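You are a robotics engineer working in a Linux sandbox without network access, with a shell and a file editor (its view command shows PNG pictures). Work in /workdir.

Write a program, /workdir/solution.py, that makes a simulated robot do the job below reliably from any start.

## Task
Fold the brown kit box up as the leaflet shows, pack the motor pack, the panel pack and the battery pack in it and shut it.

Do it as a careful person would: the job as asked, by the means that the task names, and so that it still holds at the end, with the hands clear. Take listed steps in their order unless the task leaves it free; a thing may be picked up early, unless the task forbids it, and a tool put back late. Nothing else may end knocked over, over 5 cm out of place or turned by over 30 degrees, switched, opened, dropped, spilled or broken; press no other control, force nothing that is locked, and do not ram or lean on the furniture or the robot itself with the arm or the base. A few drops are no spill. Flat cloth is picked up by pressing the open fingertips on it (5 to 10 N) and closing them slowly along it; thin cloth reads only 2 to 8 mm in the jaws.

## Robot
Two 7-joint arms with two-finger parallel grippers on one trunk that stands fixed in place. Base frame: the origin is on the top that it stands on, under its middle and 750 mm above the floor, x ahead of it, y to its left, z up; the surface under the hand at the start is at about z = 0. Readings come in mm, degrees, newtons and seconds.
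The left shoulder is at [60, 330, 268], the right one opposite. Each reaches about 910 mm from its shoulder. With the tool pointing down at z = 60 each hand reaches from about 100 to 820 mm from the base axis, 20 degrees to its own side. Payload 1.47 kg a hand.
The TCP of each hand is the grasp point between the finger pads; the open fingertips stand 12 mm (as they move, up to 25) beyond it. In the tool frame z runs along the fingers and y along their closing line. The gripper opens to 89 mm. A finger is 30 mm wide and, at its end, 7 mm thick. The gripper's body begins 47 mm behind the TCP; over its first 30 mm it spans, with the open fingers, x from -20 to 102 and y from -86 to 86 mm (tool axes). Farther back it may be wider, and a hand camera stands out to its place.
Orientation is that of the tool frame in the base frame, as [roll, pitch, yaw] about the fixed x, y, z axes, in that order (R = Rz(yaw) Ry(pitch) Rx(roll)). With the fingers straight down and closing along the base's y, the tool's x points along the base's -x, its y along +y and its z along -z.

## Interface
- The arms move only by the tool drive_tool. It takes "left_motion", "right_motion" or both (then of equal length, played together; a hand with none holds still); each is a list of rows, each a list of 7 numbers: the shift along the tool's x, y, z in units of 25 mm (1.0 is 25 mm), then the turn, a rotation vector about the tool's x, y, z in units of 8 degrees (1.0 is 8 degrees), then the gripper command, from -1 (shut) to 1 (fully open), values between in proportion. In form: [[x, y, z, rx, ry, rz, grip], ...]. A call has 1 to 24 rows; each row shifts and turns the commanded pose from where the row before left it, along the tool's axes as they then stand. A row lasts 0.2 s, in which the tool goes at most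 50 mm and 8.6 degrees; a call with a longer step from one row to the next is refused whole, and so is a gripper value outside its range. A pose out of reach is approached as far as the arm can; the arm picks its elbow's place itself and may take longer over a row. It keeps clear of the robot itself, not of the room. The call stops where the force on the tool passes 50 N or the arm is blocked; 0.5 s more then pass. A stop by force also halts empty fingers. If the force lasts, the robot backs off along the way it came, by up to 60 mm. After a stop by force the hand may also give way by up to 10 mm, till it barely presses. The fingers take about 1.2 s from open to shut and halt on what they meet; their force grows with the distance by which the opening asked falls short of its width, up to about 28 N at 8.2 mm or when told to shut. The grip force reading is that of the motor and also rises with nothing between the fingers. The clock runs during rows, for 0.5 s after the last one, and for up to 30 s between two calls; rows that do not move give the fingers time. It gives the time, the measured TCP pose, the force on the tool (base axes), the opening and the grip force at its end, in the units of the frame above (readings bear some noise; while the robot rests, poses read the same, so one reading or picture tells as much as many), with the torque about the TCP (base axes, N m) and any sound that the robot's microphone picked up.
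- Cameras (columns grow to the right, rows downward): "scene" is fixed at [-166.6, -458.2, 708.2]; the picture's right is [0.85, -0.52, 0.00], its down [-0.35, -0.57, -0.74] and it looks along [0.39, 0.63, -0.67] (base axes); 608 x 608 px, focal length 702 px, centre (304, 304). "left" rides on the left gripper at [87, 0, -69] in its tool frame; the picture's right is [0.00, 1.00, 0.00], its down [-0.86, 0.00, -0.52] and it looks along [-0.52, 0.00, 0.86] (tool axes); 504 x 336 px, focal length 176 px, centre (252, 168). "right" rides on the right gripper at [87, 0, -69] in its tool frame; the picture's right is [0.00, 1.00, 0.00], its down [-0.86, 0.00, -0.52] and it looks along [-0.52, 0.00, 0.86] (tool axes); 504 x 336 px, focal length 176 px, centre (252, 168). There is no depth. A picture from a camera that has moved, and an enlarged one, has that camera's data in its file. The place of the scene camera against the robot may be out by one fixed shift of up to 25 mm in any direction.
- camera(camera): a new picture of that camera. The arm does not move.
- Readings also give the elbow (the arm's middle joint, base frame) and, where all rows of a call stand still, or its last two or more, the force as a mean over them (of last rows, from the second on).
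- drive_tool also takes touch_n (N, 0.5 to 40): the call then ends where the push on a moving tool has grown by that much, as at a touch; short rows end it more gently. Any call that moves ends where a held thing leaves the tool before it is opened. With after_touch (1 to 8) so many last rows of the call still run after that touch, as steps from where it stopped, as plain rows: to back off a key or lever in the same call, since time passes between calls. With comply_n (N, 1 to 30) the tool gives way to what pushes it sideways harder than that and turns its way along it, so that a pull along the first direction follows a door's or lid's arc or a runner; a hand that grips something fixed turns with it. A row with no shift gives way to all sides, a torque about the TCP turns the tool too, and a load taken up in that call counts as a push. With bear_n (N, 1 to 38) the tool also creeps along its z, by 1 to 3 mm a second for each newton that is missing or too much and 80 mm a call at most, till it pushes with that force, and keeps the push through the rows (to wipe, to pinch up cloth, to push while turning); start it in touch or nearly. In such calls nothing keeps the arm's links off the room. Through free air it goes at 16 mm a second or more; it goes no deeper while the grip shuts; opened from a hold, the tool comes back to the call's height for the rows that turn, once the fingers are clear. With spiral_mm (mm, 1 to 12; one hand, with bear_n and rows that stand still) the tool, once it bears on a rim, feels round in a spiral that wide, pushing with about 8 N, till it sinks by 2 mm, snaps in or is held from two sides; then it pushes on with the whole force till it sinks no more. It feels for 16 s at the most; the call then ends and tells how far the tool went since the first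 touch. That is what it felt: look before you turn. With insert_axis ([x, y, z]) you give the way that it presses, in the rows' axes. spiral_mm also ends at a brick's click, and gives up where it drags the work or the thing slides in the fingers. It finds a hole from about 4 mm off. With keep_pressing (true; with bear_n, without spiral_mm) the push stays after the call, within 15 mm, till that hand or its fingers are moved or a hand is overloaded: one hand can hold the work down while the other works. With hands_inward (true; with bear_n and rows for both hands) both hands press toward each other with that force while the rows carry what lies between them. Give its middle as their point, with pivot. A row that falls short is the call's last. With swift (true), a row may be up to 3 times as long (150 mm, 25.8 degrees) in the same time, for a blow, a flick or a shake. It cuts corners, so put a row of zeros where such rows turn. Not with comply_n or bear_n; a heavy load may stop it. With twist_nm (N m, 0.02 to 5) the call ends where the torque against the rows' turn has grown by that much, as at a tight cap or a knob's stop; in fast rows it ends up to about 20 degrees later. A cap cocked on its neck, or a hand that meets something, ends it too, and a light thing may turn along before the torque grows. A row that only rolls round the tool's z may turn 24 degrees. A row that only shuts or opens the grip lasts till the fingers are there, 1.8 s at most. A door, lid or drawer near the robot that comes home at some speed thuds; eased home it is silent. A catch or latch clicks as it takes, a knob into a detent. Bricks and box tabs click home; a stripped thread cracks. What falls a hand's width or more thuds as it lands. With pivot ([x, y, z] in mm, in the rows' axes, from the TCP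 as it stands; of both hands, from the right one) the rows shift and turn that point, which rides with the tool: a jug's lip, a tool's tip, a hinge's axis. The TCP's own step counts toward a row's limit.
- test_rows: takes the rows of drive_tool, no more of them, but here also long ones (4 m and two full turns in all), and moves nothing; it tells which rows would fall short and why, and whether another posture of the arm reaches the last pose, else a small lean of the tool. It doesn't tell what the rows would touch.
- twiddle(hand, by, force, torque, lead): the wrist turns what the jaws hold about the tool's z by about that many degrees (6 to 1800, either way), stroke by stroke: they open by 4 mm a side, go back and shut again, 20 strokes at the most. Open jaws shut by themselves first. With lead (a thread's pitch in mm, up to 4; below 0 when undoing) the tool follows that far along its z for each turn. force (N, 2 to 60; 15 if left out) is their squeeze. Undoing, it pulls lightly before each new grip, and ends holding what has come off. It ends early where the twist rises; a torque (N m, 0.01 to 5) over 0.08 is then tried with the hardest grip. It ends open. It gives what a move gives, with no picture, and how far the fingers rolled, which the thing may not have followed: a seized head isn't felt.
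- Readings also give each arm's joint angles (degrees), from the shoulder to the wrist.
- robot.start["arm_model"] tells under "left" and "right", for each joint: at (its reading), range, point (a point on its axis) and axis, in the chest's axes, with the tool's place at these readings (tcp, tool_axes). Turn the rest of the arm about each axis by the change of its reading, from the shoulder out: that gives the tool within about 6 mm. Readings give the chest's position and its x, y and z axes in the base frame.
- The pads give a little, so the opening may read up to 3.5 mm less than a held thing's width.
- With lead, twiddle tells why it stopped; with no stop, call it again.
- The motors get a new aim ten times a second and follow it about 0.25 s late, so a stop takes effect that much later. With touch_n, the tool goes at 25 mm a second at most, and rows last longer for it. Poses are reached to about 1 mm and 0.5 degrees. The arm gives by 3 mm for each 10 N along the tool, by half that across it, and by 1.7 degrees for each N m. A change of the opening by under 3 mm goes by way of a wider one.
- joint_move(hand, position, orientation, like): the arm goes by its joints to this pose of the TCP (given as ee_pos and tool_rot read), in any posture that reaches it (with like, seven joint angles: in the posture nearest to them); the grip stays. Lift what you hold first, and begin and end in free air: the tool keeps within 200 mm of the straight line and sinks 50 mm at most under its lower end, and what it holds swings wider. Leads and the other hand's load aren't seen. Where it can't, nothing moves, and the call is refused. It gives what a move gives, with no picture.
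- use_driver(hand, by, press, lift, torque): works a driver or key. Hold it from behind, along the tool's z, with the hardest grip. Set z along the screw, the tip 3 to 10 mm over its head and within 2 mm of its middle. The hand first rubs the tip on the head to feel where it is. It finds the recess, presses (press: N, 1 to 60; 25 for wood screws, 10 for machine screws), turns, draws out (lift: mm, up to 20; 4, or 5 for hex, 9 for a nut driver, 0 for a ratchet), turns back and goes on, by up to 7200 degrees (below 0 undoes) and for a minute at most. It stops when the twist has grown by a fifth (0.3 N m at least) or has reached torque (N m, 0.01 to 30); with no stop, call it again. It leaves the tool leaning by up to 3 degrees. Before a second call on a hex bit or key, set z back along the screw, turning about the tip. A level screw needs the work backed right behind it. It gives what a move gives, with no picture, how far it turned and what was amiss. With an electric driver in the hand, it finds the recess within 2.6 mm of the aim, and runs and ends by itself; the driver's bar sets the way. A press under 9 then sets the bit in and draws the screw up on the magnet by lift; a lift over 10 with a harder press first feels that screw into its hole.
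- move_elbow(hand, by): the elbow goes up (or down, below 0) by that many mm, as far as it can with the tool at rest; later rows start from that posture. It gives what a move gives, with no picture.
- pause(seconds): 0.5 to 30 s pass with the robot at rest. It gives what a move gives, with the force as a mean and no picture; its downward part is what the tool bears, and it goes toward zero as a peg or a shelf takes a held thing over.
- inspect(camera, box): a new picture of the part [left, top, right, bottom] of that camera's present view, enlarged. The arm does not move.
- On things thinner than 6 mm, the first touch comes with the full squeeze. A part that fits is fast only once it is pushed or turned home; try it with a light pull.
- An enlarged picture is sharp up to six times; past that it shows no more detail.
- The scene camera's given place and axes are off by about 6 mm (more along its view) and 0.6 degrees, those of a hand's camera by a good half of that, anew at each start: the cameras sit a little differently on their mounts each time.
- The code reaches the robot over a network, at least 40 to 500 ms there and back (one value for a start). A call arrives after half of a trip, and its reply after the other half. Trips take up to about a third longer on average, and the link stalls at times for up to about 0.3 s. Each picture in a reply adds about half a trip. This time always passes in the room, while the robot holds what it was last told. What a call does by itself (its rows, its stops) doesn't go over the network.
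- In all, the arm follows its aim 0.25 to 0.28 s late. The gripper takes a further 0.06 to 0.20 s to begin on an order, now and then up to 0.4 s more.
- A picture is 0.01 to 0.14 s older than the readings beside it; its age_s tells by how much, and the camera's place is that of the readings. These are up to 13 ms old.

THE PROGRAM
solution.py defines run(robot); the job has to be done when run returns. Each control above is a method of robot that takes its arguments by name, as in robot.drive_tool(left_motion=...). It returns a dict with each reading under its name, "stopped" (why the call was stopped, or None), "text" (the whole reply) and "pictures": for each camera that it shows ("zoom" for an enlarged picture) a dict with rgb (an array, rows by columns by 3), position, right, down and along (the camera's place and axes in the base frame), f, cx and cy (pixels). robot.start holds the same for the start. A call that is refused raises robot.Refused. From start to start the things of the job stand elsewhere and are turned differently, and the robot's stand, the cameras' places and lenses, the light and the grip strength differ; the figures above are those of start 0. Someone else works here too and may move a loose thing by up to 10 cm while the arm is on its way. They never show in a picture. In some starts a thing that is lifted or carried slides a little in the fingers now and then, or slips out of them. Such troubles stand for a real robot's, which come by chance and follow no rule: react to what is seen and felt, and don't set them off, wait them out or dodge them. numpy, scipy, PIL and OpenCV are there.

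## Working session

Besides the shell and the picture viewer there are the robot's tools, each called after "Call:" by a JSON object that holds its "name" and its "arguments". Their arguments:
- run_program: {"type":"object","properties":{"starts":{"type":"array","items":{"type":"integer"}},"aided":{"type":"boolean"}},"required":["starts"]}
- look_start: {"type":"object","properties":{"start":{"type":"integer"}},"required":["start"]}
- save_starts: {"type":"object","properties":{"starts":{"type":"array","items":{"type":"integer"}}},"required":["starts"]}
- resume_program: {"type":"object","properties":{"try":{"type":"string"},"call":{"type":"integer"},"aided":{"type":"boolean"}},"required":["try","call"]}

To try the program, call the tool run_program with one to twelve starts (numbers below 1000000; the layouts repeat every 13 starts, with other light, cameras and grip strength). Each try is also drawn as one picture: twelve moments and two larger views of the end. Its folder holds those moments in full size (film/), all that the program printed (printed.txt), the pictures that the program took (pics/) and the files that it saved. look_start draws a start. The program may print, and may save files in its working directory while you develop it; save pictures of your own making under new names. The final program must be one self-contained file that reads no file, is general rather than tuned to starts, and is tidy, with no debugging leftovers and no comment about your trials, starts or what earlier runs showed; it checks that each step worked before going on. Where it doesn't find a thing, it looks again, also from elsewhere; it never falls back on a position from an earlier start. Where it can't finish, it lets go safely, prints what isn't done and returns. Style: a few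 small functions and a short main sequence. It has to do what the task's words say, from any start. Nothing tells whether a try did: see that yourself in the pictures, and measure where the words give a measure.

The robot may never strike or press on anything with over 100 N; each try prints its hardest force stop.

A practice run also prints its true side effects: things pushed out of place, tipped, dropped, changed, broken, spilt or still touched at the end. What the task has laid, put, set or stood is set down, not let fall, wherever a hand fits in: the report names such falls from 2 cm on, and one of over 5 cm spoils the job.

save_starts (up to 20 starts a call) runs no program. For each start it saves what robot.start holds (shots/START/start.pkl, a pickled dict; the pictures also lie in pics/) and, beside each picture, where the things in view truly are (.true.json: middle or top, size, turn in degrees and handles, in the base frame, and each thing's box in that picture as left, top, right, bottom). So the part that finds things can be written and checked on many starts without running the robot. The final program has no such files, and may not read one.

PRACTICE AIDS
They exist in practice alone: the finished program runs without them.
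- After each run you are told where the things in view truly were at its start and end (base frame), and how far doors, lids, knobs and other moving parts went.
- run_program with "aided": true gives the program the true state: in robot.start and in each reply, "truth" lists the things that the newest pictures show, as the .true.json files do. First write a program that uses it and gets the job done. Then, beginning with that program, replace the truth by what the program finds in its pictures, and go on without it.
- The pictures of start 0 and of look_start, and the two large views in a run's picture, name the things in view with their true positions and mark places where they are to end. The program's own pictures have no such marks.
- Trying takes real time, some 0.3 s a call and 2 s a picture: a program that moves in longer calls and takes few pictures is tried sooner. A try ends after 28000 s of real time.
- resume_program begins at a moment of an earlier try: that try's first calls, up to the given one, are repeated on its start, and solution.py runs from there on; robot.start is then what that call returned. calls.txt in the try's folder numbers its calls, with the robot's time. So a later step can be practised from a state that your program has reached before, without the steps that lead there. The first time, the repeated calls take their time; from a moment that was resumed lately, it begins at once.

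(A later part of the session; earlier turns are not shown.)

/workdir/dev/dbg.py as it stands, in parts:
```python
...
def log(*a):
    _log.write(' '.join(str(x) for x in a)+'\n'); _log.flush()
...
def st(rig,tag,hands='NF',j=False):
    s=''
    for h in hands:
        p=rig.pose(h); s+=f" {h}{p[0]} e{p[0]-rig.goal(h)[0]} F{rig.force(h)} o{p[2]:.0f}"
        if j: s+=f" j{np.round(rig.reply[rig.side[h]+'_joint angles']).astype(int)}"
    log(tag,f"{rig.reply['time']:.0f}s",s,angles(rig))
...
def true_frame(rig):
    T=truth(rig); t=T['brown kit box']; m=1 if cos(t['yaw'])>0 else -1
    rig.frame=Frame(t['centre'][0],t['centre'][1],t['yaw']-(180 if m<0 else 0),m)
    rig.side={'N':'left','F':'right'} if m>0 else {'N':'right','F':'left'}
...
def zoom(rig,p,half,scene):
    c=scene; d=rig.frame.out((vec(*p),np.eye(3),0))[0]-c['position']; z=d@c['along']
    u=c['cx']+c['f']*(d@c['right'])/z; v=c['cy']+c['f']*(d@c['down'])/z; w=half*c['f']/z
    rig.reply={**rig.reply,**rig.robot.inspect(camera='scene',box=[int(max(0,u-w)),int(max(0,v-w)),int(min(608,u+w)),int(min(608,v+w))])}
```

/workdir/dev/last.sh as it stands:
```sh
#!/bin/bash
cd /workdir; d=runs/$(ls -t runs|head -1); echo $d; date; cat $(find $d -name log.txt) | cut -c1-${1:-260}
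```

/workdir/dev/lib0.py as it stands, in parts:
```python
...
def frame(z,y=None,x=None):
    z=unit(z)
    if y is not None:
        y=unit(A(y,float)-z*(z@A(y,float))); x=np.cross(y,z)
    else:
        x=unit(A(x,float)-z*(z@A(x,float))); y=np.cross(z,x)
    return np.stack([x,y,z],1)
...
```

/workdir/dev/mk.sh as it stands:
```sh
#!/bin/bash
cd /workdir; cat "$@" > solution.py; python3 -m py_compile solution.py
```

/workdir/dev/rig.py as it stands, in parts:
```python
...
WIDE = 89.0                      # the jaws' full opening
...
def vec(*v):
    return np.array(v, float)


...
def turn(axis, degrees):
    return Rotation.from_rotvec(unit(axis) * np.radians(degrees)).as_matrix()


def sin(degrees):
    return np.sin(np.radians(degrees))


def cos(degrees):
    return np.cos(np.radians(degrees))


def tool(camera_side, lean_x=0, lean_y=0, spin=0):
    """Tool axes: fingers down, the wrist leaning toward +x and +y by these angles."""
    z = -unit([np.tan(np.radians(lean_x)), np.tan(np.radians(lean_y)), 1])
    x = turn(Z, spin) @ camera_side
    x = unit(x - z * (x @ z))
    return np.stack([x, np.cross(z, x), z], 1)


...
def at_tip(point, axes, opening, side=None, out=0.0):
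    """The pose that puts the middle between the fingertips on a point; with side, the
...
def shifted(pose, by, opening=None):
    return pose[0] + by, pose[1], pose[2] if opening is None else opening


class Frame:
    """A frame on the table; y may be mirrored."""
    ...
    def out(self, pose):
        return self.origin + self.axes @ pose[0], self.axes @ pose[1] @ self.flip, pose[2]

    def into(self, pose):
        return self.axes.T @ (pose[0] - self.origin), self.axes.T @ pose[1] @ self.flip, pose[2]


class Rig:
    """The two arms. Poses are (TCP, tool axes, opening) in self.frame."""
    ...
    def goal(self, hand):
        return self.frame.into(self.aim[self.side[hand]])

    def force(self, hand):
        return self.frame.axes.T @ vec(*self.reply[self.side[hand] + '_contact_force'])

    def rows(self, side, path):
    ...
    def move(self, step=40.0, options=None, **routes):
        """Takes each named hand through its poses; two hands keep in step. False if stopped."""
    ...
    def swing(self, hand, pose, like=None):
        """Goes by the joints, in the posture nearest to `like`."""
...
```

Call:
{"name": "run_program", "arguments": {"starts": [3], "aided": true}}

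```text
start 3: the program ran to its end; ended at 91 s after 60 calls; force stops 1, the hardest at 50 N; side effects: kit box is still touched; picture: runs/014_start3/film.png
truly, at the start (base frame, mm): brown kit box middle [174.0, 145.0, 2.0], turned -12.0 degrees; motor pack middle [197.0, -169.0, 22.0], turned -63.0 degrees; brown kit box inside top [174.0, 147.0, 3.0], turned -12.0 degrees; panel pack middle [270.0, -140.0, 17.0], turned -72.0 degrees; battery pack middle [342.0, -111.0, 18.0], turned -60.0 degrees; box leaflet middle [473.0, 211.0, 133.0], turned -81.0 degrees; brown kit box right back ear middle [312.0, 213.0, 2.0], turned to 0.0 degrees (shut 90.0, open 0.0); brown kit box right side middle [292.0, 120.0, 2.0], turned to 0.0 degrees (shut 90.0, open 0.0); brown kit box right lid wing middle [321.0, 307.0, 2.0], turned to 0.0 degrees (shut 90.0, open 0.0); pack board middle [270.0, -140.0, 4.0], turned -68.0 degrees; brown kit box right front ear middle [272.0, 25.0, 2.0], turned to -0.0 degrees (shut 90.0, open 0.0); brown kit box back wall middle [194.0, 239.0, 2.0], turned to -0.0 degrees (shut 90.0, open 0.0); brown kit box lid middle [213.0, 327.0, 2.0], turned to 0.0 degrees (shut 90.0, open 0.0); brown kit box lid flap middle [231.0, 411.0, 2.0], turned to 0.0 degrees (shut 90.0, open 0.0); brown kit box front wall middle [154.0, 52.0, 2.0], turned to -0.0 degrees (shut 90.0, open 0.0); brown kit box wall top middle [148.0, 25.0, 2.0], turned to -0.0 degrees (shut 90.0, open 0.0)
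truly, at the end (base frame, mm): brown kit box middle [119.0, 146.0, 2.0], turned 4.0 degrees; panel pack middle [270.0, -140.0, 17.0], turned -72.0 degrees; battery pack middle [342.0, -111.0, 18.0], turned -60.0 degrees; brown kit box front wall middle [126.0, 50.0, 2.0], turned to 0.0 degrees (shut 90.0, open 0.0); brown kit box back wall middle [111.0, 241.0, 2.0], turned to -0.0 degrees (shut 90.0, open 0.0); brown kit box right back ear middle [231.0, 250.0, 2.0], turned to 0.2 degrees (shut 90.0, open 0.0); brown kit box wall top middle [128.0, 23.0, 2.0], turned to -0.1 degrees (shut 90.0, open 0.0); brown kit box right lid wing middle [214.0, 343.0, 2.0], turned to 0.1 degrees (shut 90.0, open 0.0); brown kit box lid middle [104.0, 332.0, 2.0], turned to 0.0 degrees (shut 90.0, open 0.0); brown kit box left side middle [-2.0, 137.0, 2.0], turned to 0.2 degrees (shut 90.0, open 0.0); brown kit box left front ear middle [6.0, 40.0, 2.0], turned to 0.0 degrees (shut 90.0, open 0.0); brown kit box inner wall middle [130.0, -4.0, 2.0], turned to 0.1 degrees (shut 90.0, open 0.0); brown kit box right side middle [239.0, 155.0, 2.0], turned to 0.1 degrees (shut 90.0, open 0.0); brown kit box right front ear middle [246.0, 58.0, 2.0], turned to 0.2 degrees (shut 90.0, open 0.0); brown kit box left back ear middle [-9.0, 232.0, 2.0], turned to 0.2 degrees (shut 90.0, open 0.0); brown kit box lid flap middle [98.0, 417.0, 2.0], turned to 0.0 degrees (shut 90.0, open 0.0)
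truly, parts that move: brown kit box right back ear turns from 90 (shut) to 0 (open) degrees: 0 at the start, 0 to 0.2 on the way, 0.2 at the end; brown kit box right side turns from 90 (shut) to 0 (open) degrees: 0 at the start, 0 to 0.3 on the way, 0.1 at the end; brown kit box right lid wing turns from 90 (shut) to 0 (open) degrees: 0 at the start, 0 to 0.1 on the way, 0.1 at the end; brown kit box right front ear turns from 90 (shut) to 0 (open) degrees: -0 at the start, -0 to 0.2 on the way, 0.2 at the end; brown kit box back wall turns from 90 (shut) to 0 (open) degrees: -0 at the start, -0 to -0 on the way, -0 at the end; brown kit box lid turns from 90 (shut) to 0 (open) degrees: 0 at the start, 0 to 0 on the way, 0 at the end; brown kit box lid flap turns from 90 (shut) to 0 (open) degrees: 0 at the start, 0 to 0 on the way, 0 at the end; brown kit box front wall turns from 90 (shut) to 0 (open) degrees: -0 at the start, -0.1 to 0.1 on the way, 0 at the end
```

```bash
cd /workdir && dev/last.sh
```

```text
runs/014_start3
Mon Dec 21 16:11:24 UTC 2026
start 0s  N[235.7  92.3 283.3] e[0. 0. 0.] F[ 0.6 -0.3 -0.6] o89 j[  39  -18  -15  125   -5   72 -154] F[ 320.5 -225.4  290.4] e[0. 0. 0.] F[0.3 0.3 0.6] o89 j[  83  -18  -50  118  -14   74 -142]  box[0 0 2] 0 t0
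parked 5s  N[ 70.3 276.2 300.7] e[0. 0. 0.] F[-0.4  0.8  0.1] o0 j[-13 -46  -2 142  -2  84 -14] F[ 113.4 -175.7  250.7] e[0. 0. 0.] F[0.3 0.1 0.1] o0 j[ 70 -27 -12 138  -6  69 -28]  box[0 0 2] 0 t0
place [-42.4 -12.1   0. ] 19.0 5.0
place [-81.1   3.6   0. ] 8.0 12.0
place [-96.7   9.1   0. ] 4.0 17.1
place [-106.4   11.3    0. ] 2.0 21.8
place [-109.1   14.4    0. ] 0.0 26.0
   ! right hand out of reach, approached as far as the arm can: row 10 (row 10: the arm would meet the robot's body; short by 2.0 mm and 0.0 degrees)
   ! right hand out of reach, approached as far as the arm can: row 1 (row 1: the arm would meet the other arm; short by 21.0 mm and 0.0 degrees)
place [-32.1  -0.2   0. ] 2.0 33.0
place [-36.3  -1.2   0. ] 1.0 38.2
   ! right hand out of reach, approached as far as the arm can: row 4 (row 4: the arm would meet the robot's body; short by 4.0 mm and 0.0 degrees)
place [-12.4  -2.7   0. ] 1.0 44.2
   ! right hand out of reach, approached as far as the arm can: row 2 (row 2: the arm would meet the robot's body; short by 6.0 mm and 0.0 degrees)
   ! right hand out of reach, approached as far as the arm can: row 1 (row 1: the arm would meet the other arm; short by 32.0 mm and 1.0 degrees)
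over 55s  N[-50.2 -46.5 194.2] e[0. 0. 0.] F[-0.4 -0.7  0.9] o0 j[ 13 -82  49 156  49  98 126] F[151.6 -60.9 170.9] e[ 0.2  0.4 -0.1] F[ 0.9  0.  -0.7] o45 j[ 56   7   6 119  -1  54 -33]  box[0 0 2] 0 t0
   ! stopped in row 3 (left hand): the force on the tool passed its limit at 50 N (the readings are from after the stop); the commanded pose is now the measured one
hold 58s  N[-50.1 -44.9  27.5] e[0. 0. 0.] F[ 0.4 -0.3  0.5] o0 j[ 52 -21  41 175  34  25 155] F[151.7 -61.1 170.9] e[ 0.3  0.3 -0.1] F[ 0.4 -0.3  0.1] o45 j[ 56   7   6 119  -1  54 -33]  box[-1  0  2] 0 t0
   ! stopped in row 1 (right hand): the force on the tool changed by as much as was asked; the commanded pose now lies on the row's line, as far along as the tool got
table 62s  F[131.8  -0.2  25.8] e[0. 0. 0.] F[0.4 0.1 0.3] o45 j[ 58  30   8 112   0  41 -30]  box[-1  0  2] 0 t0
edge 63s  F[118.7  -0.4  25.9] e[0. 0. 0.] F[ 0.2 -0.1 -0.2] o45  box[-5  0  2] 0 t0
  dz 0.5 off 5.9
over 2.9 63s  F[115.5  -0.1  26. ] e[0. 0. 0.] F[ 0.9 -0.4  0.3] o45  box[-8  1  2] 0 t0
over 5.6 64s  F[113.    0.3  25.9] e[0. 0. 0.] F[ 0.2 -0.3  0.2] o44  box[-11   2   2] 0 t0
over 8.6 65s  F[110.4   0.1  26. ] e[0. 0. 0.] F[0.7 0.6 1.3] o44  box[-14   2   2] 0 t0
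over 11.4 66s  F[106.4   0.1  26. ] e[0. 0. 0.] F[0.3 0.1 1.2] o44  box[-18   3   2] -1 t0
over 14.3 67s  F[105.    0.9  25.6] e[0. 0. 0.] F[ 0.5 -0.3 -0.1] o44  box[-19   3   2] 0 t0
first 70s  F[93.8 -0.9 57.6] e[0. 0. 0.] F[-0.  -0.1  0.7] o44  box[-19   2   2] -1 t0
released 71s  F[122.8  -0.2  28.5] e[0. 0. 0.] F[ 0.4 -0.8  0.1] o44  box[-19   2   2] -1 t0
up 74s  F[69.5  0.5 52.9] e[0. 0. 0.] F[-1.  -0.1  0. ] o44 j[ 60  23  12 118   0  41 -24]  box[-19   2   2] -1 t0
along 76s  F[  74.8 -114.8   35.1] e[0. 0. 0.] F[0.  0.5 0.3] o44 j[ 56   9  10 143  -3  28 -26]  box[-19   2   2] -1 t0
ear half 77s  F[  45.7 -103.    34.9] e[0. 0. 0.] F[-0.2 -0.3  0.6] o44  box[-19   2   2] -1 t0
ear in 79s  F[ 40.9 -84.6  35.7] e[ 1.4 -1.6  0.3] F[ 2.7 -6.7  0.2] o44 j[ 60  11  12 141  -4  29 -21]  box[-19   3   2] -1 t0
ear out 81s  F[  41.2 -124.   115.8] e[0. 0. 0.] F[-0.5 -0.3 -0.4] o44  box[-19   3   2] -1 t0
done 81s  N[-50.2 -45.1  27.5] e[-0.1 -0.2  0. ] F[0.1 0.4 0.4] o0 F[  41.2 -124.   115.8] e[0. 0. 0.] F[-0.5 -0.3 -0.4] o44  box[-19   3   2] -1 t0
along 86s  F[ 75.6 114.9  36.9] e[0. 0. 0.] F[1.1 0.5 0.7] o44 j[ 62  42  18  91 -16  49  -9]  box[-19   3   2] -1 t0
ear half 88s  F[ 44.9 102.9  34.9] e[0. 0. 0.] F[-0.3  1.1 -0.1] o44  box[-19   3   2] -1 t0
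ear in 89s  F[38.8 84.5 35.5] e[0. 0. 0.] F[-0.1 -0.1  0.2] o44 j[ 32  53  58 100 -52  58  15]  box[-19   3   2] -1 t0
   ! right hand out of reach, approached as far as the arm can: row 4 (row 4: the arm would meet the robot's body; short by 5.0 mm and 0.0 degrees)
ear out 91s  F[ 40.1 120.8  52.7] e[0. 0. 0.] F[-0.3 -1.3  0.3] o44  box[-19   3   2] -1 t0
done 91s  N[-50.2 -45.1  27.5] e[-0.1 -0.2  0. ] F[0.9 0.6 1.5] o0 F[ 40.1 120.8  52.7] e[0. 0. 0.] F[-0.3 -1.3  0.3] o44  box[-19   3   2] -1 t0
```

```bash
cd /workdir && cat > dev/reach.py <<'EOF'
def can(rig,hand,poses):
    side=rig.side[hand]
    r=rig.robot.test_rows(**{side+'_motion':rig.rows(side,[rig.frame.out(p) for p in poses])})
    return r['text']
def scan(rig,hand,cam,z,y,x0=240,op=0,lean=(0,0)):
    ax=tool(cam,*lean); g=rig.goal(hand)
    xs=np.arange(x0,x0-330,-15)
    t=can(rig,hand,[(vec(x0,y,150),ax,op),(vec(x0,y,z),ax,op)]+[(vec(x,y,z),ax,op) for x in xs])
    m=re.search(r'row (\d+): ([^;]*); short by ([\d.]+)',t)
    if not m: return 'ok' if 'short' not in t else t[:200]
    k=int(m.group(1)); why=m.group(2).replace('the arm would meet ','').replace("the robot's ",'').replace('the ','')[:14]
    return f"{xs[k-3]+float(m.group(3)):.0f}:{why}" if k>2 else f"r{k}:{why}"
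def run(robot):
    rig=Rig(robot)
    rig.move(N=[(vec(300,500,300),tool(X),0)],F=[(vec(280,-50,250),tool(Y),0)])
    log(can(rig,'F',[(vec(x,100,30),tool(Y),0) for x in (240,150,100,50)]))
    for name,cam in (('+y',Y),('+x',X),('-y',-Y),('-x',-X)):
        rig.swing('F',(vec(280,-50,250),tool(cam),0),[50,-25,0,135,0,70,{'+y':-40,'+x':50,'-y':140,'-x':-130}[name]])
        for z in (30,110):
            log('F',name,z,' | '.join(f"{y} {scan(rig,'F',cam,z,y)}" for y in (-150,-100,-50,0,50,100,150,200,260)))
    rig.move(F=[(vec(300,-300,300),tool(X),0),(vec(300,-500,300),tool(X),0)])
    for name,cam in (('+y',Y),('+x',X),('-y',-Y),('-x',-X)):
        rig.swing('N',(vec(280,50,250),tool(cam),0),[50,-25,0,135,0,70,{'+y':140,'+x':-110,'-y':-20,'-x':70}[name]])
        st(rig,name,'N',1)
        for z in (30,110):
            log('N',name,z,' | '.join(f"{y} {scan(rig,'N',cam,z,y)}" for y in (0,25,50,75,100,125,150,175,200)))
EOF
dev/mk.sh dev/rig.py dev/dbg.py dev/reach.py
```

```text
(no output)
```

Call:
{"name": "run_program", "arguments": {"starts": [8]}}

```text
start 8: the program crashed; ended at 50 s after 100 calls; force stops 0; side effects: none; picture: runs/015_start8/film.png
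truly, at the start (base frame, mm): brown kit box middle [151.0, -144.0, 2.0], turned -176.0 degrees; motor pack middle [200.0, 269.0, 22.0], turned -178.0 degrees; brown kit box inside top [151.0, -146.0, 3.0], turned -176.0 degrees; panel pack middle [195.0, 191.0, 17.0], turned 173.0 degrees; battery pack middle [191.0, 114.0, 18.0], turned -175.0 degrees; brown kit box left side middle [271.0, -137.0, 2.0], turned to 0.0 degrees (shut 90.0, open 0.0); brown kit box left back ear middle [277.0, -232.0, 2.0], turned to 0.0 degrees (shut 90.0, open 0.0); brown kit box left front ear middle [265.0, -40.0, 2.0], turned to -0.0 degrees (shut 90.0, open 0.0); brown kit box left lid wing middle [273.0, -326.0, 2.0], turned to 0.0 degrees (shut 90.0, open 0.0); brown kit box back wall middle [157.0, -240.0, 2.0], turned to -0.0 degrees (shut 90.0, open 0.0); brown kit box front wall middle [145.0, -49.0, 2.0], turned to -0.0 degrees (shut 90.0, open 0.0); brown kit box lid middle [162.0, -330.0, 2.0], turned to 0.0 degrees (shut 90.0, open 0.0); brown kit box wall top middle [143.0, -21.0, 2.0], turned to -0.0 degrees (shut 90.0, open 0.0); brown kit box inner wall middle [142.0, 5.0, 2.0], turned to 0.0 degrees (shut 90.0, open 0.0); pack board middle [195.0, 191.0, 4.0], turned 177.0 degrees; brown kit box lid flap middle [168.0, -416.0, 2.0], turned to 0.0 degrees (shut 90.0, open 0.0)
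truly, at the end (base frame, mm): brown kit box middle [151.0, -144.0, 2.0], turned -176.0 degrees; motor pack middle [200.0, 269.0, 22.0], turned -178.0 degrees; brown kit box inside top [151.0, -146.0, 3.0], turned -176.0 degrees; panel pack middle [195.0, 191.0, 17.0], turned 173.0 degrees; battery pack middle [191.0, 114.0, 18.0], turned -175.0 degrees; brown kit box left front ear middle [265.0, -40.0, 2.0], turned to -0.0 degrees (shut 90.0, open 0.0); brown kit box inner wall middle [142.0, 5.0, 2.0], turned to 0.0 degrees (shut 90.0, open 0.0); brown kit box wall top middle [143.0, -21.0, 2.0], turned to -0.0 degrees (shut 90.0, open 0.0); pack board middle [195.0, 191.0, 4.0], turned 177.0 degrees; brown kit box front wall middle [145.0, -49.0, 2.0], turned to -0.0 degrees (shut 90.0, open 0.0); brown kit box left side middle [271.0, -137.0, 2.0], turned to 0.0 degrees (shut 90.0, open 0.0); brown kit box lid flap middle [168.0, -416.0, 2.0], turned to 0.0 degrees (shut 90.0, open 0.0); brown kit box left lid wing middle [273.0, -326.0, 2.0], turned to 0.0 degrees (shut 90.0, open 0.0); brown kit box lid middle [162.0, -330.0, 2.0], turned to 0.0 degrees (shut 90.0, open 0.0); brown kit box right front ear middle [25.0, -54.0, 2.0], turned to -0.0 degrees (shut 90.0, open 0.0); brown kit box left back ear middle [277.0, -232.0, 2.0], turned to 0.0 degrees (shut 90.0, open 0.0)
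truly, parts that move: brown kit box left side turns from 90 (shut) to 0 (open) degrees: 0 at the start, 0 to 0 on the way, 0 at the end; brown kit box left back ear turns from 90 (shut) to 0 (open) degrees: 0 at the start, 0 to 0 on the way, 0 at the end; brown kit box left front ear turns from 90 (shut) to 0 (open) degrees: -0 at the start, -0 to -0 on the way, -0 at the end; brown kit box left lid wing turns from 90 (shut) to 0 (open) degrees: 0 at the start, 0 to 0 on the way, 0 at the end; brown kit box back wall turns from 90 (shut) to 0 (open) degrees: -0 at the start, -0 to -0 on the way, -0 at the end; brown kit box front wall turns from 90 (shut) to 0 (open) degrees: -0 at the start, -0 to -0 on the way, -0 at the end; brown kit box lid turns from 90 (shut) to 0 (open) degrees: 0 at the start, 0 to 0 on the way, 0 at the end; brown kit box wall top turns from 90 (shut) to 0 (open) degrees: -0 at the start, -0 to -0 on the way, -0 at the end
Traceback (most recent call last):
  File "solution.py", line 212, in run
    rig.swing('N',(vec(280,50,250),tool(cam),0),[50,-25,0,135,0,70,{'+y':140,'+x':-110,'-y':-20,'-x':70}[name]])
    ~~~~~~~~~^^^^^^^^^^^^^^^^^^^^^^^^^^^^^^^^^^^^^^^^^^^^^^^^^^^^^^^^^^^^^^^^^^^^^^^^^^^^^^^^^^^^^^^^^^^^^^^^^^^
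  File "solution.py", line 144, in swing
    self.reply = self.robot.joint_move(
                 ~~~~~~~~~~~~~~~~~~~~~^
Refused: it found no way there; nothing moved
```

```bash
cd /workdir && dev/last.sh 900
```

```text
runs/015_start8
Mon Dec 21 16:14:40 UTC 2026
every row is in reach
F +y 30 -150 ok | -100 36:body | -50 68:body | 0 85:body | 50 57:body | 100 -30:body | 150 ok | 200 140:body | 260 173:body
F +y 110 -150 ok | -100 12:body | -50 10:body | 0 58:body | 50 12:body | 100 -32:body | 150 ok | 200 139:other arm | 260 161:other arm
F +x 30 -150 ok | -100 ok | -50 55:body | 0 71:body | 50 54:body | 100 -30:body | 150 ok | 200 110:other arm | 260 157:body
F +x 110 -150 ok | -100 ok | -50 22:body | 0 51:body | 50 21:body | 100 -30:body | 150 68:other arm | 200 111:other arm | 260 154:other arm
F -y 30 -150 144:joint 4, 7 at  | -100 -19:body | -50 57:body | 0 85:body | 50 69:body | 100 36:body | 150 -4:body | 200 110:other arm | 260 165:body
F -y 110 -150 -10:body | -100 ok | -50 12:body | 0 58:body | 50 15:body | 100 15:body | 150 -34:body | 200 114:other arm | 260 148:other arm
F -x 30 -150 ok | -100 ok | -50 60:body | 0 124:body | 50 61:body | 100 -31:body | 150 ok | 200 111:other arm | 260 187:body
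F -x 110 -150 ok | -100 ok | -50 29:body | 0 103:body | 50 31:body | 100 -30:body | 150 ok | 200 111:other arm | 260 198:other arm
+y 46s  N[280.1  50.2 250. ] e[0. 0. 0.] F[-0.8  0.2 -0.3] o0 j[ 49 -23   2 136   1  67 141] 
N +y 30 0 85:body | 25 82:body | 50 57:body | 75 ok | 100 -18:body | 125 74:body | 150 144:joint 4, 7 at  | 175 180:body | 200 206:body
N +y 110 0 58:body | 25 49:body | 50 12:body | 75 ok | 100 ok | 125 ok | 150 -10:body | 175 120:joint 4, 7 at  | 200 148:joint 4, 7 at 
```

```bash
cd /workdir
cat > dev/s0.py <<'EOF'
hi=lambda p,h: shifted(p,Z*h)
def bench(rig,pose):
    return rig.frame.into(Frame(0,0,0,rig.frame.mirror).out(pose))
def drag(rig,at,axes,way,dyaw,deep=2.5,hand='F',op=WIDE,step=12):
    true_frame(rig)
    grab=at_tip(vec(*at,3),axes,op)
    rig.move(**{hand:[hi(grab,40),hi(grab,5)]})
    rig.move(options=dict(touch_n=3),**{hand:[hi(grab,-4)]})
    here=hi(rig.goal(hand),-deep); way=np.array([(0,0)]+way,float)
    s=np.cumsum(np.linalg.norm(np.diff(way,axis=0),axis=1)); s/=s[-1]
    rig.move(**{hand:[here]}); st(rig,'pressed',hand)
    rig.move(step=step,**{hand:[(here[0]+vec(*w,0),turn(Z,dyaw*t)@here[1],op) for w,t in zip(way[1:],s)]}); st(rig,f'dragged {way[1:].tolist()} {dyaw} deep {deep} op {op} step {step}\n     ',hand)
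    rig.move(**{hand:[hi(rig.goal(hand),50)]})
def run(robot):
    rig=Rig(robot); true_frame(rig); scene=robot.start['pictures']['scene']
    rig.move(N=[bench(rig,(vec(300,450,300),tool(X),0))],F=[bench(rig,(vec(250,-50,250),tool(Y),WIDE))])
    drag(rig,(0,0),tool(Y),[(0,60),(0,0)],15)
    drag(rig,(0,0),tool(Y),[(0,-50)],0,deep=1)
    drag(rig,(0,0),tool(Y),[(0,50)],0,deep=6)
    drag(rig,(0,0),tool(Y),[(0,-50)],0,step=4)
    drag(rig,(0,0),tool(Y),[(0,50)],0,op=0)
    drag(rig,(120,0),tool(-X),[(0,-50),(0,0)],-10)
    drag(rig,(0,0),tool(Y),[(0,-30),(0,0)],10,deep=1)
    drag(rig,(120,0),tool(-X),[(-40,0)],0)
    true_frame(rig)
    rig.move(F=[at_tip(vec(100,-40,100),tool(Y),0)])
    pose=at_tip(vec(-50,-45,3),tool(Y),0)
    rig.move(N=[bench(rig,(vec(220,170,250),tool(Y),0)),hi(pose,150),hi(pose,6)])
    rig.move(options=dict(touch_n=3),N=[hi(pose,-4)]); rig.move(N=[hi(rig.goal('N'),-5)])
    rig.move(options=dict(bear_n=30,keep_pressing=True),N=[rig.goal('N')]*3); st(rig,'hold',j=1)
    drag(rig,(85,-40),tool(Y),[(0,40)],0,op=0,step=4)
    drag(rig,(85,0),tool(Y),[(0,-40)],0,op=0,step=4,deep=4)
    drag(rig,(170,-40),tool(Y),[(0,40)],0,op=0,step=4,deep=6)
    st(rig,'end')
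EOF
dev/mk.sh dev/rig.py dev/dbg.py dev/s0.py
```

```text
(no output)
```

Call:
{"name": "run_program", "arguments": {"starts": [3], "aided": true}}

```text
start 3: the program ran to its end; ended at 91 s after 63 calls; force stops 1, the hardest at 60 N; side effects: none; picture: runs/016_start3/film.png
truly, at the start (base frame, mm): brown kit box middle [174.0, 145.0, 2.0], turned -12.0 degrees; motor pack middle [197.0, -169.0, 22.0], turned -63.0 degrees; brown kit box inside top [174.0, 147.0, 3.0], turned -12.0 degrees; panel pack middle [270.0, -140.0, 17.0], turned -72.0 degrees; battery pack middle [342.0, -111.0, 18.0], turned -60.0 degrees; box leaflet middle [473.0, 211.0, 133.0], turned -81.0 degrees; brown kit box right back ear middle [312.0, 213.0, 2.0], turned to 0.0 degrees (shut 90.0, open 0.0); brown kit box right side middle [292.0, 120.0, 2.0], turned to 0.0 degrees (shut 90.0, open 0.0); brown kit box right lid wing middle [321.0, 307.0, 2.0], turned to 0.0 degrees (shut 90.0, open 0.0); pack board middle [270.0, -140.0, 4.0], turned -68.0 degrees; brown kit box right front ear middle [272.0, 25.0, 2.0], turned to -0.0 degrees (shut 90.0, open 0.0); brown kit box back wall middle [194.0, 239.0, 2.0], turned to -0.0 degrees (shut 90.0, open 0.0); brown kit box lid middle [213.0, 327.0, 2.0], turned to 0.0 degrees (shut 90.0, open 0.0); brown kit box lid flap middle [231.0, 411.0, 2.0], turned to 0.0 degrees (shut 90.0, open 0.0); brown kit box front wall middle [154.0, 52.0, 2.0], turned to -0.0 degrees (shut 90.0, open 0.0); brown kit box wall top middle [148.0, 25.0, 2.0], turned to -0.0 degrees (shut 90.0, open 0.0)
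truly, at the end (base frame, mm): brown kit box middle [165.0, 207.0, 2.0], turned -8.0 degrees; brown kit box inside top [165.0, 209.0, 3.0], turned -8.0 degrees; panel pack middle [270.0, -140.0, 17.0], turned -72.0 degrees; battery pack middle [342.0, -111.0, 18.0], turned -60.0 degrees; brown kit box right side middle [284.0, 191.0, 2.0], turned to 0.0 degrees (shut 90.0, open 0.0); brown kit box right front ear middle [270.0, 94.0, 2.0], turned to 0.4 degrees (shut 90.0, open 0.0); brown kit box back wall middle [178.0, 302.0, 2.0], turned to -0.0 degrees (shut 90.0, open 0.0); brown kit box front wall middle [151.0, 113.0, 2.0], turned to 0.0 degrees (shut 90.0, open 0.0); brown kit box right back ear middle [297.0, 285.0, 2.0], turned to 0.3 degrees (shut 90.0, open 0.0); brown kit box wall top middle [147.0, 86.0, 2.0], turned to 0.0 degrees (shut 90.0, open 0.0); brown kit box inner wall middle [144.0, 59.0, 2.0], turned to 0.0 degrees (shut 90.0, open 0.0); brown kit box left side middle [45.0, 224.0, 2.0], turned to 0.4 degrees (shut 90.0, open 0.0); box leaflet middle [473.0, 211.0, 133.0], turned -81.0 degrees; brown kit box lid middle [190.0, 392.0, 2.0], turned to 0.0 degrees (shut 90.0, open 0.0); brown kit box left front ear middle [32.0, 128.0, 2.0], turned to 0.2 degrees (shut 90.0, open 0.0); brown kit box right lid wing middle [300.0, 380.0, 2.0], turned to 0.0 degrees (shut 90.0, open 0.0)
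truly, parts that move: brown kit box right back ear turns from 90 (shut) to 0 (open) degrees: 0 at the start, 0 to 0.3 on the way, 0.3 at the end; brown kit box right side turns from 90 (shut) to 0 (open) degrees: 0 at the start, 0 to 0.3 on the way, 0 at the end; brown kit box right lid wing turns from 90 (shut) to 0 (open) degrees: 0 at the start, 0 to 0 on the way, 0 at the end; brown kit box right front ear turns from 90 (shut) to 0 (open) degrees: -0 at the start, -0 to 0.4 on the way, 0.4 at the end; brown kit box back wall turns from 90 (shut) to 0 (open) degrees: -0 at the start, -0 to -0 on the way, -0 at the end; brown kit box lid turns from 90 (shut) to 0 (open) degrees: 0 at the start, 0 to 0 on the way, 0 at the end; brown kit box lid flap turns from 90 (shut) to 0 (open) degrees: 0 at the start, 0 to 0 on the way, 0 at the end; brown kit box front wall turns from 90 (shut) to 0 (open) degrees: -0 at the start, -0 to 0.2 on the way, 0 at the end
```

```bash
cd /workdir && dev/last.sh | grep -v "changed by as much"
```

```text
runs/016_start3
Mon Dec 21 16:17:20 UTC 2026
pressed 10s  F[-0.5 -0.1 15.1] e[-0.   0.2  2.3] F[ 0.5 -1.6  4.2] o89  box[0 0 2] 0 t0
dragged [[0.0, 60.0], [0.0, 0.0]] 15 deep 2.5 op 89.0 step 12
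      12s  F[-0.2  1.1 15.3] e[0.2 1.4 2.5] F[0.6 1.5 6.1] o89  box[ 2 11  2] 4 t0
pressed 16s  F[ 0.9  0.3 15.3] e[0. 0. 0.] F[-0.  -0.5  1.6] o89  box[0 0 2] 0 t0
dragged [[0.0, -50.0]] 0 deep 1 op 89.0 step 12
      18s  F[  1. -50.  15.] e[ 0.1 -0.1  0.6] F[-0.3  1.6  2.5] o89  box[  1 -13   2] 0 t0
pressed 22s  F[-0.3  0.5 15. ] e[0.2 2.  5.9] F[ 0.  -4.3 12.5] o89  box[0 3 2] 0 t0
dragged [[0.0, 50.0]] 0 deep 6 op 89.0 step 12
      24s  F[-1.7 50.3 11.8] e[-1.2  1.7  2.7] F[ 0.2 -2.8  7.7] o91  box[ 0 43  1] 0 t0
pressed 29s  F[ 0.3  0.8 15. ] e[-0.5  0.7  2.1] F[-0.  -1.4  3.5] o89  box[0 1 2] 0 t0
dragged [[0.0, -50.0]] 0 deep 2.5 op 89.0 step 4
      32s  F[  0.2 -46.   15.2] e[-0.6  3.9  2.3] F[-0.   3.1  4.6] o89  box[ -1 -34   1] -1 t0
pressed 37s  F[ 0.1 -0.3 27.3] e[-0.   0.3  2.5] F[ 1.6 -0.9  3.7] o0  box[1 1 2] 0 t0
dragged [[0.0, 50.0]] 0 deep 2.5 op 0 step 12
      38s  F[ 0.6 50.8 27.2] e[0.4 1.4 2.4] F[-0.1 -2.6  5.1] o0  box[ 1 32  2] 0 t0
pressed 46s  F[120.5   0.6  15. ] e[0.  0.4 2.3] F[-0.5 -3.1  5.9] o89  box[0 1 2] 0 t0
dragged [[0.0, -50.0], [0.0, 0.0]] -10 deep 2.5 op 89.0 step 12
      48s  F[120.3  -0.2  14.7] e[-0.2 -0.3  2. ] F[ 0.8 -2.5  6.6] o89  box[-3 13  2] 0 t0
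pressed 54s  F[-0.  -0.4 15.1] e[-0.   0.2  0.9] F[ 0.9 -0.2  3.1] o89  box[0 1 2] 0 t0
dragged [[0.0, -30.0], [0.0, 0.0]] 10 deep 1 op 89.0 step 12
      56s  F[ 1.3  0.  15.2] e[1.3 0.6 1. ] F[-0.8 -0.8  4.4] o89  box[0 7 2] 3 t0
pressed 62s  F[118.2   0.6  15.3] e[-0.1  0.4  2.4] F[-0.4 -1.7  5. ] o89  box[0 0 2] 0 t0
dragged [[-40.0, 0.0]] 0 deep 2.5 op 89.0 step 12
      64s  F[80.4  1.4 15.2] e[2.1 1.2 2.3] F[2.  0.1 4.6] o89  box[-19   4   2] -2 t0
   ! left hand out of reach, approached as far as the arm can: row 9 (row 9: the arm would meet the other arm; short by 24.0 mm and 8.0 degrees)
   ! left hand out of reach, approached as far as the arm can: row 3 (row 3: the arm would meet the other arm; short by 32.0 mm and 2.0 degrees)
hold 76s  N[ 39.3  22.  177.1] e[0. 0. 0.] F[ 0.7  0.1 -0.2] o0 j[-14 -83  38 167  38  93  65] F[ 99.9 -40.1 124. ] e[ 0.   0.  -0.1] F[-0.8  0.1  0.1] o0 j[ 59  17  10 113  -3  50 -12]  box[0 0 2] 0 t0
   ! right hand out of reach, approached as far as the arm can: row 1 (row 1: the arm would meet the other arm; short by 16.0 mm and 0.0 degrees)
   ! right hand out of reach, approached as far as the arm can: row 1 (row 1: the arm would meet the other arm; short by 22.0 mm and 0.0 degrees)
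pressed 78s  F[ 95.  -41.1 104.2] e[0. 0. 0.] F[ 1.1 -0.   0.8] o0  box[0 0 2] 0 t0
   ! right hand out of reach, approached as far as the arm can: row 1 (row 1: the arm would meet the other arm; short by 4.0 mm and 0.0 degrees)
dragged [[0.0, 40.0]] 0 deep 2.5 op 0 step 4
      79s  F[ 95.1 -41.1 104.2] e[0. 0. 0.] F[ 1.4 -1.1  0.8] o0  box[0 0 2] 0 t0
   ! right hand out of reach, approached as far as the arm can: row 1 (row 1: the arm would meet the other arm; short by 26.0 mm and 0.0 degrees)
pressed 83s  F[ 95.2 -38.5 134. ] e[0.4 2.2 1.6] F[ 2.2 -2.3 -3.4] o0  box[0 0 2] 0 t0
dragged [[0.0, -40.0]] 0 deep 4 op 0 step 4
      86s  F[ 95.6 -63.7 141.6] e[ 0.8 17.   9.2] F[ 6.1 38.9 -3. ] o0  box[0 0 2] 0 t0
   ! stopped in row 2 (left hand): the force on the tool passed its limit at 60 N (the readings are from after the stop) (hand on the other arm); the commanded pose is now the measured one
   ! stopped in row 1 (left hand): the arm was blocked (arm near the other arm); the commanded pose is now the measured one
pressed 89s  F[ 98.7 -70.7 147.1] e[0. 0. 0.] F[ 0.7 -0.7 -0.1] o0  box[0 0 2] 0 t0
   ! right hand out of reach, approached as far as the arm can: row 1 (row 1: the arm would meet the other arm; short by 4.0 mm and 0.0 degrees)
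dragged [[0.0, 40.0]] 0 deep 6 op 0 step 4
      90s  F[ 98.9 -70.7 147. ] e[0. 0. 0.] F[ 0.5  0.1 -0.5] o0  box[0 0 2] 0 t0
end 91s  N[ 42.    3.1 181.2] e[  2.7 -18.9   4.1] F[-0.  -0.5 -0.6] o0 F[ 98.4 -71.3 197.3] e[0. 0. 0.] F[ 0.6  0.8 -0.8] o0  box[0 0 2] 0 t0
```

```bash
cd /workdir
cat > dev/place.py <<'EOF'
hi=lambda p,h: shifted(p,Z*h)
def bench(rig,pose):
    """a pose given in the mirrored base frame, in the present frame"""
    return rig.frame.into(Frame(0,0,0,rig.frame.mirror).out(pose))
def spot(rig,x,y,yaw):
    m=rig.frame.mirror
    return Frame(x,y*m,yaw*m,m)
def over(rig,hand,pose,clear=60):
    return hi(pose,max(clear,rig.goal(hand)[0][2]-pose[0][2]))
def press(rig,hand,at,axes,deep):
    pose=at_tip(vec(*at,3),axes,0)
    rig.move(**{hand:[over(rig,hand,pose),hi(pose,5)]})
    rig.move(options=dict(touch_n=3),**{hand:[hi(pose,-5)]})
    rig.move(**{hand:[hi(rig.goal(hand),-deep)]})
def place(rig,to,hand='F',tol=10):
    for k in range(4):
        true_frame(rig)
        d=rig.frame.axes.T@(spot(rig,*to,0).origin-rig.frame.origin)
        log('place',d,rig.reply['time'])
        if np.hypot(*d[:2])<tol: break
        press(rig,hand,(20,-20),tool(Y),7)
        rig.move(step=15,**{hand:[shifted(rig.goal(hand),d*1.15)]}); st(rig,'dragged',hand)
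        rig.move(**{hand:[hi(rig.goal(hand),60)]})
    true_frame(rig)
EOF
cat > dev/fold.py <<'EOF'
def hold(rig,hand,at,axes=None):
    press(rig,hand,at,tool(Y) if axes is None else axes,9)
    rig.move(options=dict(bear_n=20,keep_pressing=True),**{hand:[rig.goal(hand)]*3}); st(rig,'hold',hand,1)
def let_go(rig,hand,up=100):
    rig.move(**{hand:[hi(rig.goal(hand),up)]})
def raise_panel(rig,hand,hinge,out,length,camera,first=40,last=90,depth=22,force=9,op=45,lean=5,op2=45):
    """hinge: point on the crease; out: flat direction to the free edge"""
    axes=tool(camera,lean*out[0],lean*out[1])
    def at(angle,inward=0,down=0,op=op):
        edge=hinge+out*(length*cos(angle)+1.5*sin(angle)-inward)+Z*(length*sin(angle)-1.5*cos(angle)-down)
        return at_tip(edge,axes,op,out)
    start=at(0,-7)
    rig.move(**{hand:[over(rig,hand,start),hi(start,8),hi(start,4)]})
    rig.move(options=dict(touch_n=2.5),**{hand:[hi(start,-2)]}); st(rig,'table',hand,1)
    dz=rig.pose(hand)[0][2]-start[0][2]
    rig.move(options=dict(touch_n=4),**{hand:[at(0,6,-dz)]}); st(rig,'edge',hand)
    off=(at(0)[0]-rig.pose(hand)[0])@out; log('  dz %.1f off %.1f'%(dz,off)); more=0
    for k in range(5):
        have=rig.force(hand)@out
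        if have>force-1: break
        more+=max(1,(force-have)/3)
        rig.move(**{hand:[at(0,off+more,-dz)]}); st(rig,f'over {more:.1f}',hand)
    rig.move(**{hand:[at(a,off+more,-dz) for a in np.linspace(0,first,11)[1:]]}); st(rig,'first',hand)
    rest=55*np.tanh((first-12)/55)
    rig.move(**{hand:[at(first,off-2),at(rest,off-3),at(rest-5,off-5),at(rest-5,off-5,min(depth,length*sin(rest-5)-2))]}); st(rig,'released',hand)
    rig.move(**{hand:[at(a,off+1.5,min(depth,length*sin(a)-2),op if a<55 else op2) for a in np.linspace(rest,last,10)]}); st(rig,'up',hand,1)
    return off
def sweep_ear(rig,hand,s,e,axes,start=132,z=12):
    """s: side (+1 far), e: end (+1 back); the shut fingers' edge nearest the hinge does it"""
    def at(x,y): return at_tip(vec(s*(x+12),e*(y+15),z),axes,0)
    rig.move(**{hand:[over(rig,hand,at(start,100),80),at(start,100)]}); st(rig,'beside',hand,1)
    rig.move(step=10,**{hand:[at(80,100),at(68,88)]}); st(rig,'ear half',hand)
    rig.move(step=10,**{hand:[at(62,68)]}); st(rig,'ear in',hand,1)
    rig.move(step=15,**{hand:[at(62,90),hi(at(62,110),20),hi(at(62,110),80)]}); st(rig,'ear out',hand)
def pinch_side(rig,hand,s,y,axes,op=70,z=14):
    p=at_tip(vec(s*96.3,y,z),axes,0)
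    if op: rig.move(**{hand:[over(rig,hand,(p[0],p[1],op),70),(p[0],p[1],op)]})
    rig.move(**{hand:[p,p,p]}); st(rig,'pinched',hand,1)
def carry(rig,hand,to):
    here=rig.goal(hand); new=spot(rig,*to)
    rig.move(step=15,**{hand:[rig.frame.into(new.out(here))]})
    rig.frame=new; st(rig,'carried',hand,1)
def unpinch(rig,hand,op=70,up=80):
    p=rig.goal(hand)
    rig.move(**{hand:[(p[0],p[1],op),hi((p[0],p[1],op),up)]})
EOF
cat > dev/s2.py <<'EOF'
def far_half(rig):
    rig.move(N=[bench(rig,(vec(300,450,300),tool(X),0))],F=[bench(rig,(vec(250,-50,250),tool(Y),0))]); st(rig,'parked',j=1)
    place(rig,(110,170))
    rig.move(F=[bench(rig,(vec(280,0,150),tool(Y),45))])
    rig.swing('N',at_tip(vec(-45,-58,150),tool(Y),0),[118,-55,-14,166,-17,71,-154]); st(rig,'over',j=1)
    hold(rig,'N',(-45,-58))
    raise_panel(rig,'F',vec(96.3,-20,1.5),X,48.7,Y)
    let_go(rig,'F',60)
    sweep_ear(rig,'F',1,-1,tool(Y))
    sweep_ear(rig,'F',1,1,tool(Y))
    pinch_side(rig,'F',1,0,tool(Y))
    let_go(rig,'N',120)
    carry(rig,'F',(180,148,7))
    unpinch(rig,'F')
def near_half(rig):
    rig.move(N=[at_tip(vec(-145,-45,120),tool(Y,-5),45,-X)])
    hold(rig,'F',(45,-30))
    raise_panel(rig,'N',vec(-96.3,-45,1.5),-X,48.7,Y)
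    pinch_side(rig,'N',-1,-40,tool(Y),0)
    let_go(rig,'F')
    rig.move(F=[at_tip(vec(45,-150,100),tool(X),0),at_tip(vec(0,-150,100),tool(-Y,10,-20),0)]); st(rig,'F turned',j=1)
    sweep_ear(rig,'F',-1,-1,tool(-Y,10,-20),start=102)
def run(robot):
    rig=Rig(robot); true_frame(rig); scene=robot.start['pictures']['scene']
    far_half(rig); zoom(rig,(0,0,30),220,scene)
    near_half(rig); zoom(rig,(0,0,30),220,scene)
EOF
dev/mk.sh dev/rig.py dev/dbg.py dev/place.py dev/fold.py dev/s2.py
```

```text
(no output)
```

Call:
{"name": "run_program", "arguments": {"starts": [3], "aided": true}}

```text
start 3: the program ran to its end; ended at 105 s after 66 calls; force stops 1, the hardest at 50 N; side effects: none; picture: runs/017_start3/film.png
truly, at the start (base frame, mm): brown kit box middle [174.0, 145.0, 2.0], turned -12.0 degrees; motor pack middle [197.0, -169.0, 22.0], turned -63.0 degrees; brown kit box inside top [174.0, 147.0, 3.0], turned -12.0 degrees; panel pack middle [270.0, -140.0, 17.0], turned -72.0 degrees; battery pack middle [342.0, -111.0, 18.0], turned -60.0 degrees; box leaflet middle [473.0, 211.0, 133.0], turned -81.0 degrees; brown kit box right back ear middle [312.0, 213.0, 2.0], turned to 0.0 degrees (shut 90.0, open 0.0); brown kit box right side middle [292.0, 120.0, 2.0], turned to 0.0 degrees (shut 90.0, open 0.0); brown kit box right lid wing middle [321.0, 307.0, 2.0], turned to 0.0 degrees (shut 90.0, open 0.0); pack board middle [270.0, -140.0, 4.0], turned -68.0 degrees; brown kit box right front ear middle [272.0, 25.0, 2.0], turned to -0.0 degrees (shut 90.0, open 0.0); brown kit box back wall middle [194.0, 239.0, 2.0], turned to -0.0 degrees (shut 90.0, open 0.0); brown kit box lid middle [213.0, 327.0, 2.0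], turned to 0.0 degrees (shut 90.0, open 0.0); brown kit box lid flap middle [231.0, 411.0, 2.0], turned to 0.0 degrees (shut 90.0, open 0.0); brown kit box front wall middle [154.0, 52.0, 2.0], turned to -0.0 degrees (shut 90.0, open 0.0); brown kit box wall top middle [148.0, 25.0, 2.0], turned to -0.0 degrees (shut 90.0, open 0.0)
truly, at the end (base frame, mm): brown kit box middle [74.0, 210.0, 2.0], turned -25.0 degrees; panel pack middle [270.0, -140.0, 17.0], turned -72.0 degrees; battery pack middle [342.0, -111.0, 18.0], turned -60.0 degrees; brown kit box right front ear middle [140.0, 71.0, 9.0], turned to -1.2 degrees (shut 90.0, open 0.0); brown kit box front wall middle [33.0, 124.0, 2.0], turned to -0.0 degrees (shut 90.0, open 0.0); brown kit box wall top middle [21.0, 99.0, 2.0], turned to 0.1 degrees (shut 90.0, open 0.0); brown kit box inner wall middle [9.0, 75.0, 2.0], turned to 0.1 degrees (shut 90.0, open 0.0); brown kit box right side middle [182.0, 159.0, 9.0], turned to 18.8 degrees (shut 90.0, open 0.0); brown kit box left front ear middle [-77.0, 174.0, 2.0], turned to 0.1 degrees (shut 90.0, open 0.0); brown kit box right back ear middle [222.0, 245.0, 9.0], turned to 0.3 degrees (shut 90.0, open 0.0); brown kit box back wall middle [115.0, 297.0, 2.0], turned to 0.0 degrees (shut 90.0, open 0.0); brown kit box left side middle [-35.0, 262.0, 2.0], turned to 0.3 degrees (shut 90.0, open 0.0); pack board middle [270.0, -140.0, 4.0], turned -68.0 degrees; brown kit box left back ear middle [6.0, 348.0, 2.0], turned to 0.3 degrees (shut 90.0, open 0.0); brown kit box right lid wing middle [255.0, 334.0, 2.0], turned to 0.1 degrees (shut 90.0, open 0.0); brown kit box lid middle [154.0, 379.0, 2.0], turned to 0.0 degrees (shut 90.0, open 0.0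)
truly, parts that move: brown kit box right back ear turns from 90 (shut) to 0 (open) degrees: 0 at the start, 0 to 0.3 on the way, 0.3 at the end; brown kit box right side turns from 90 (shut) to 0 (open) degrees: 0 at the start, 0 to 49.7 on the way, 18.8 at the end; brown kit box right lid wing turns from 90 (shut) to 0 (open) degrees: 0 at the start, 0 to 0.1 on the way, 0.1 at the end; brown kit box right front ear turns from 90 (shut) to 0 (open) degrees: -0 at the start, -1.2 to 0.1 on the way, -1.2 at the end; brown kit box back wall turns from 90 (shut) to 0 (open) degrees: -0 at the start, -0 to -0 on the way, 0 at the end; brown kit box lid turns from 90 (shut) to 0 (open) degrees: 0 at the start, 0 to 0 on the way, 0 at the end; brown kit box lid flap turns from 90 (shut) to 0 (open) degrees: 0 at the start, 0 to 0 on the way, 0 at the end; brown kit box front wall turns from 90 (shut) to 0 (open) degrees: -0 at the start, -0 to 0.1 on the way, -0 at the end
```

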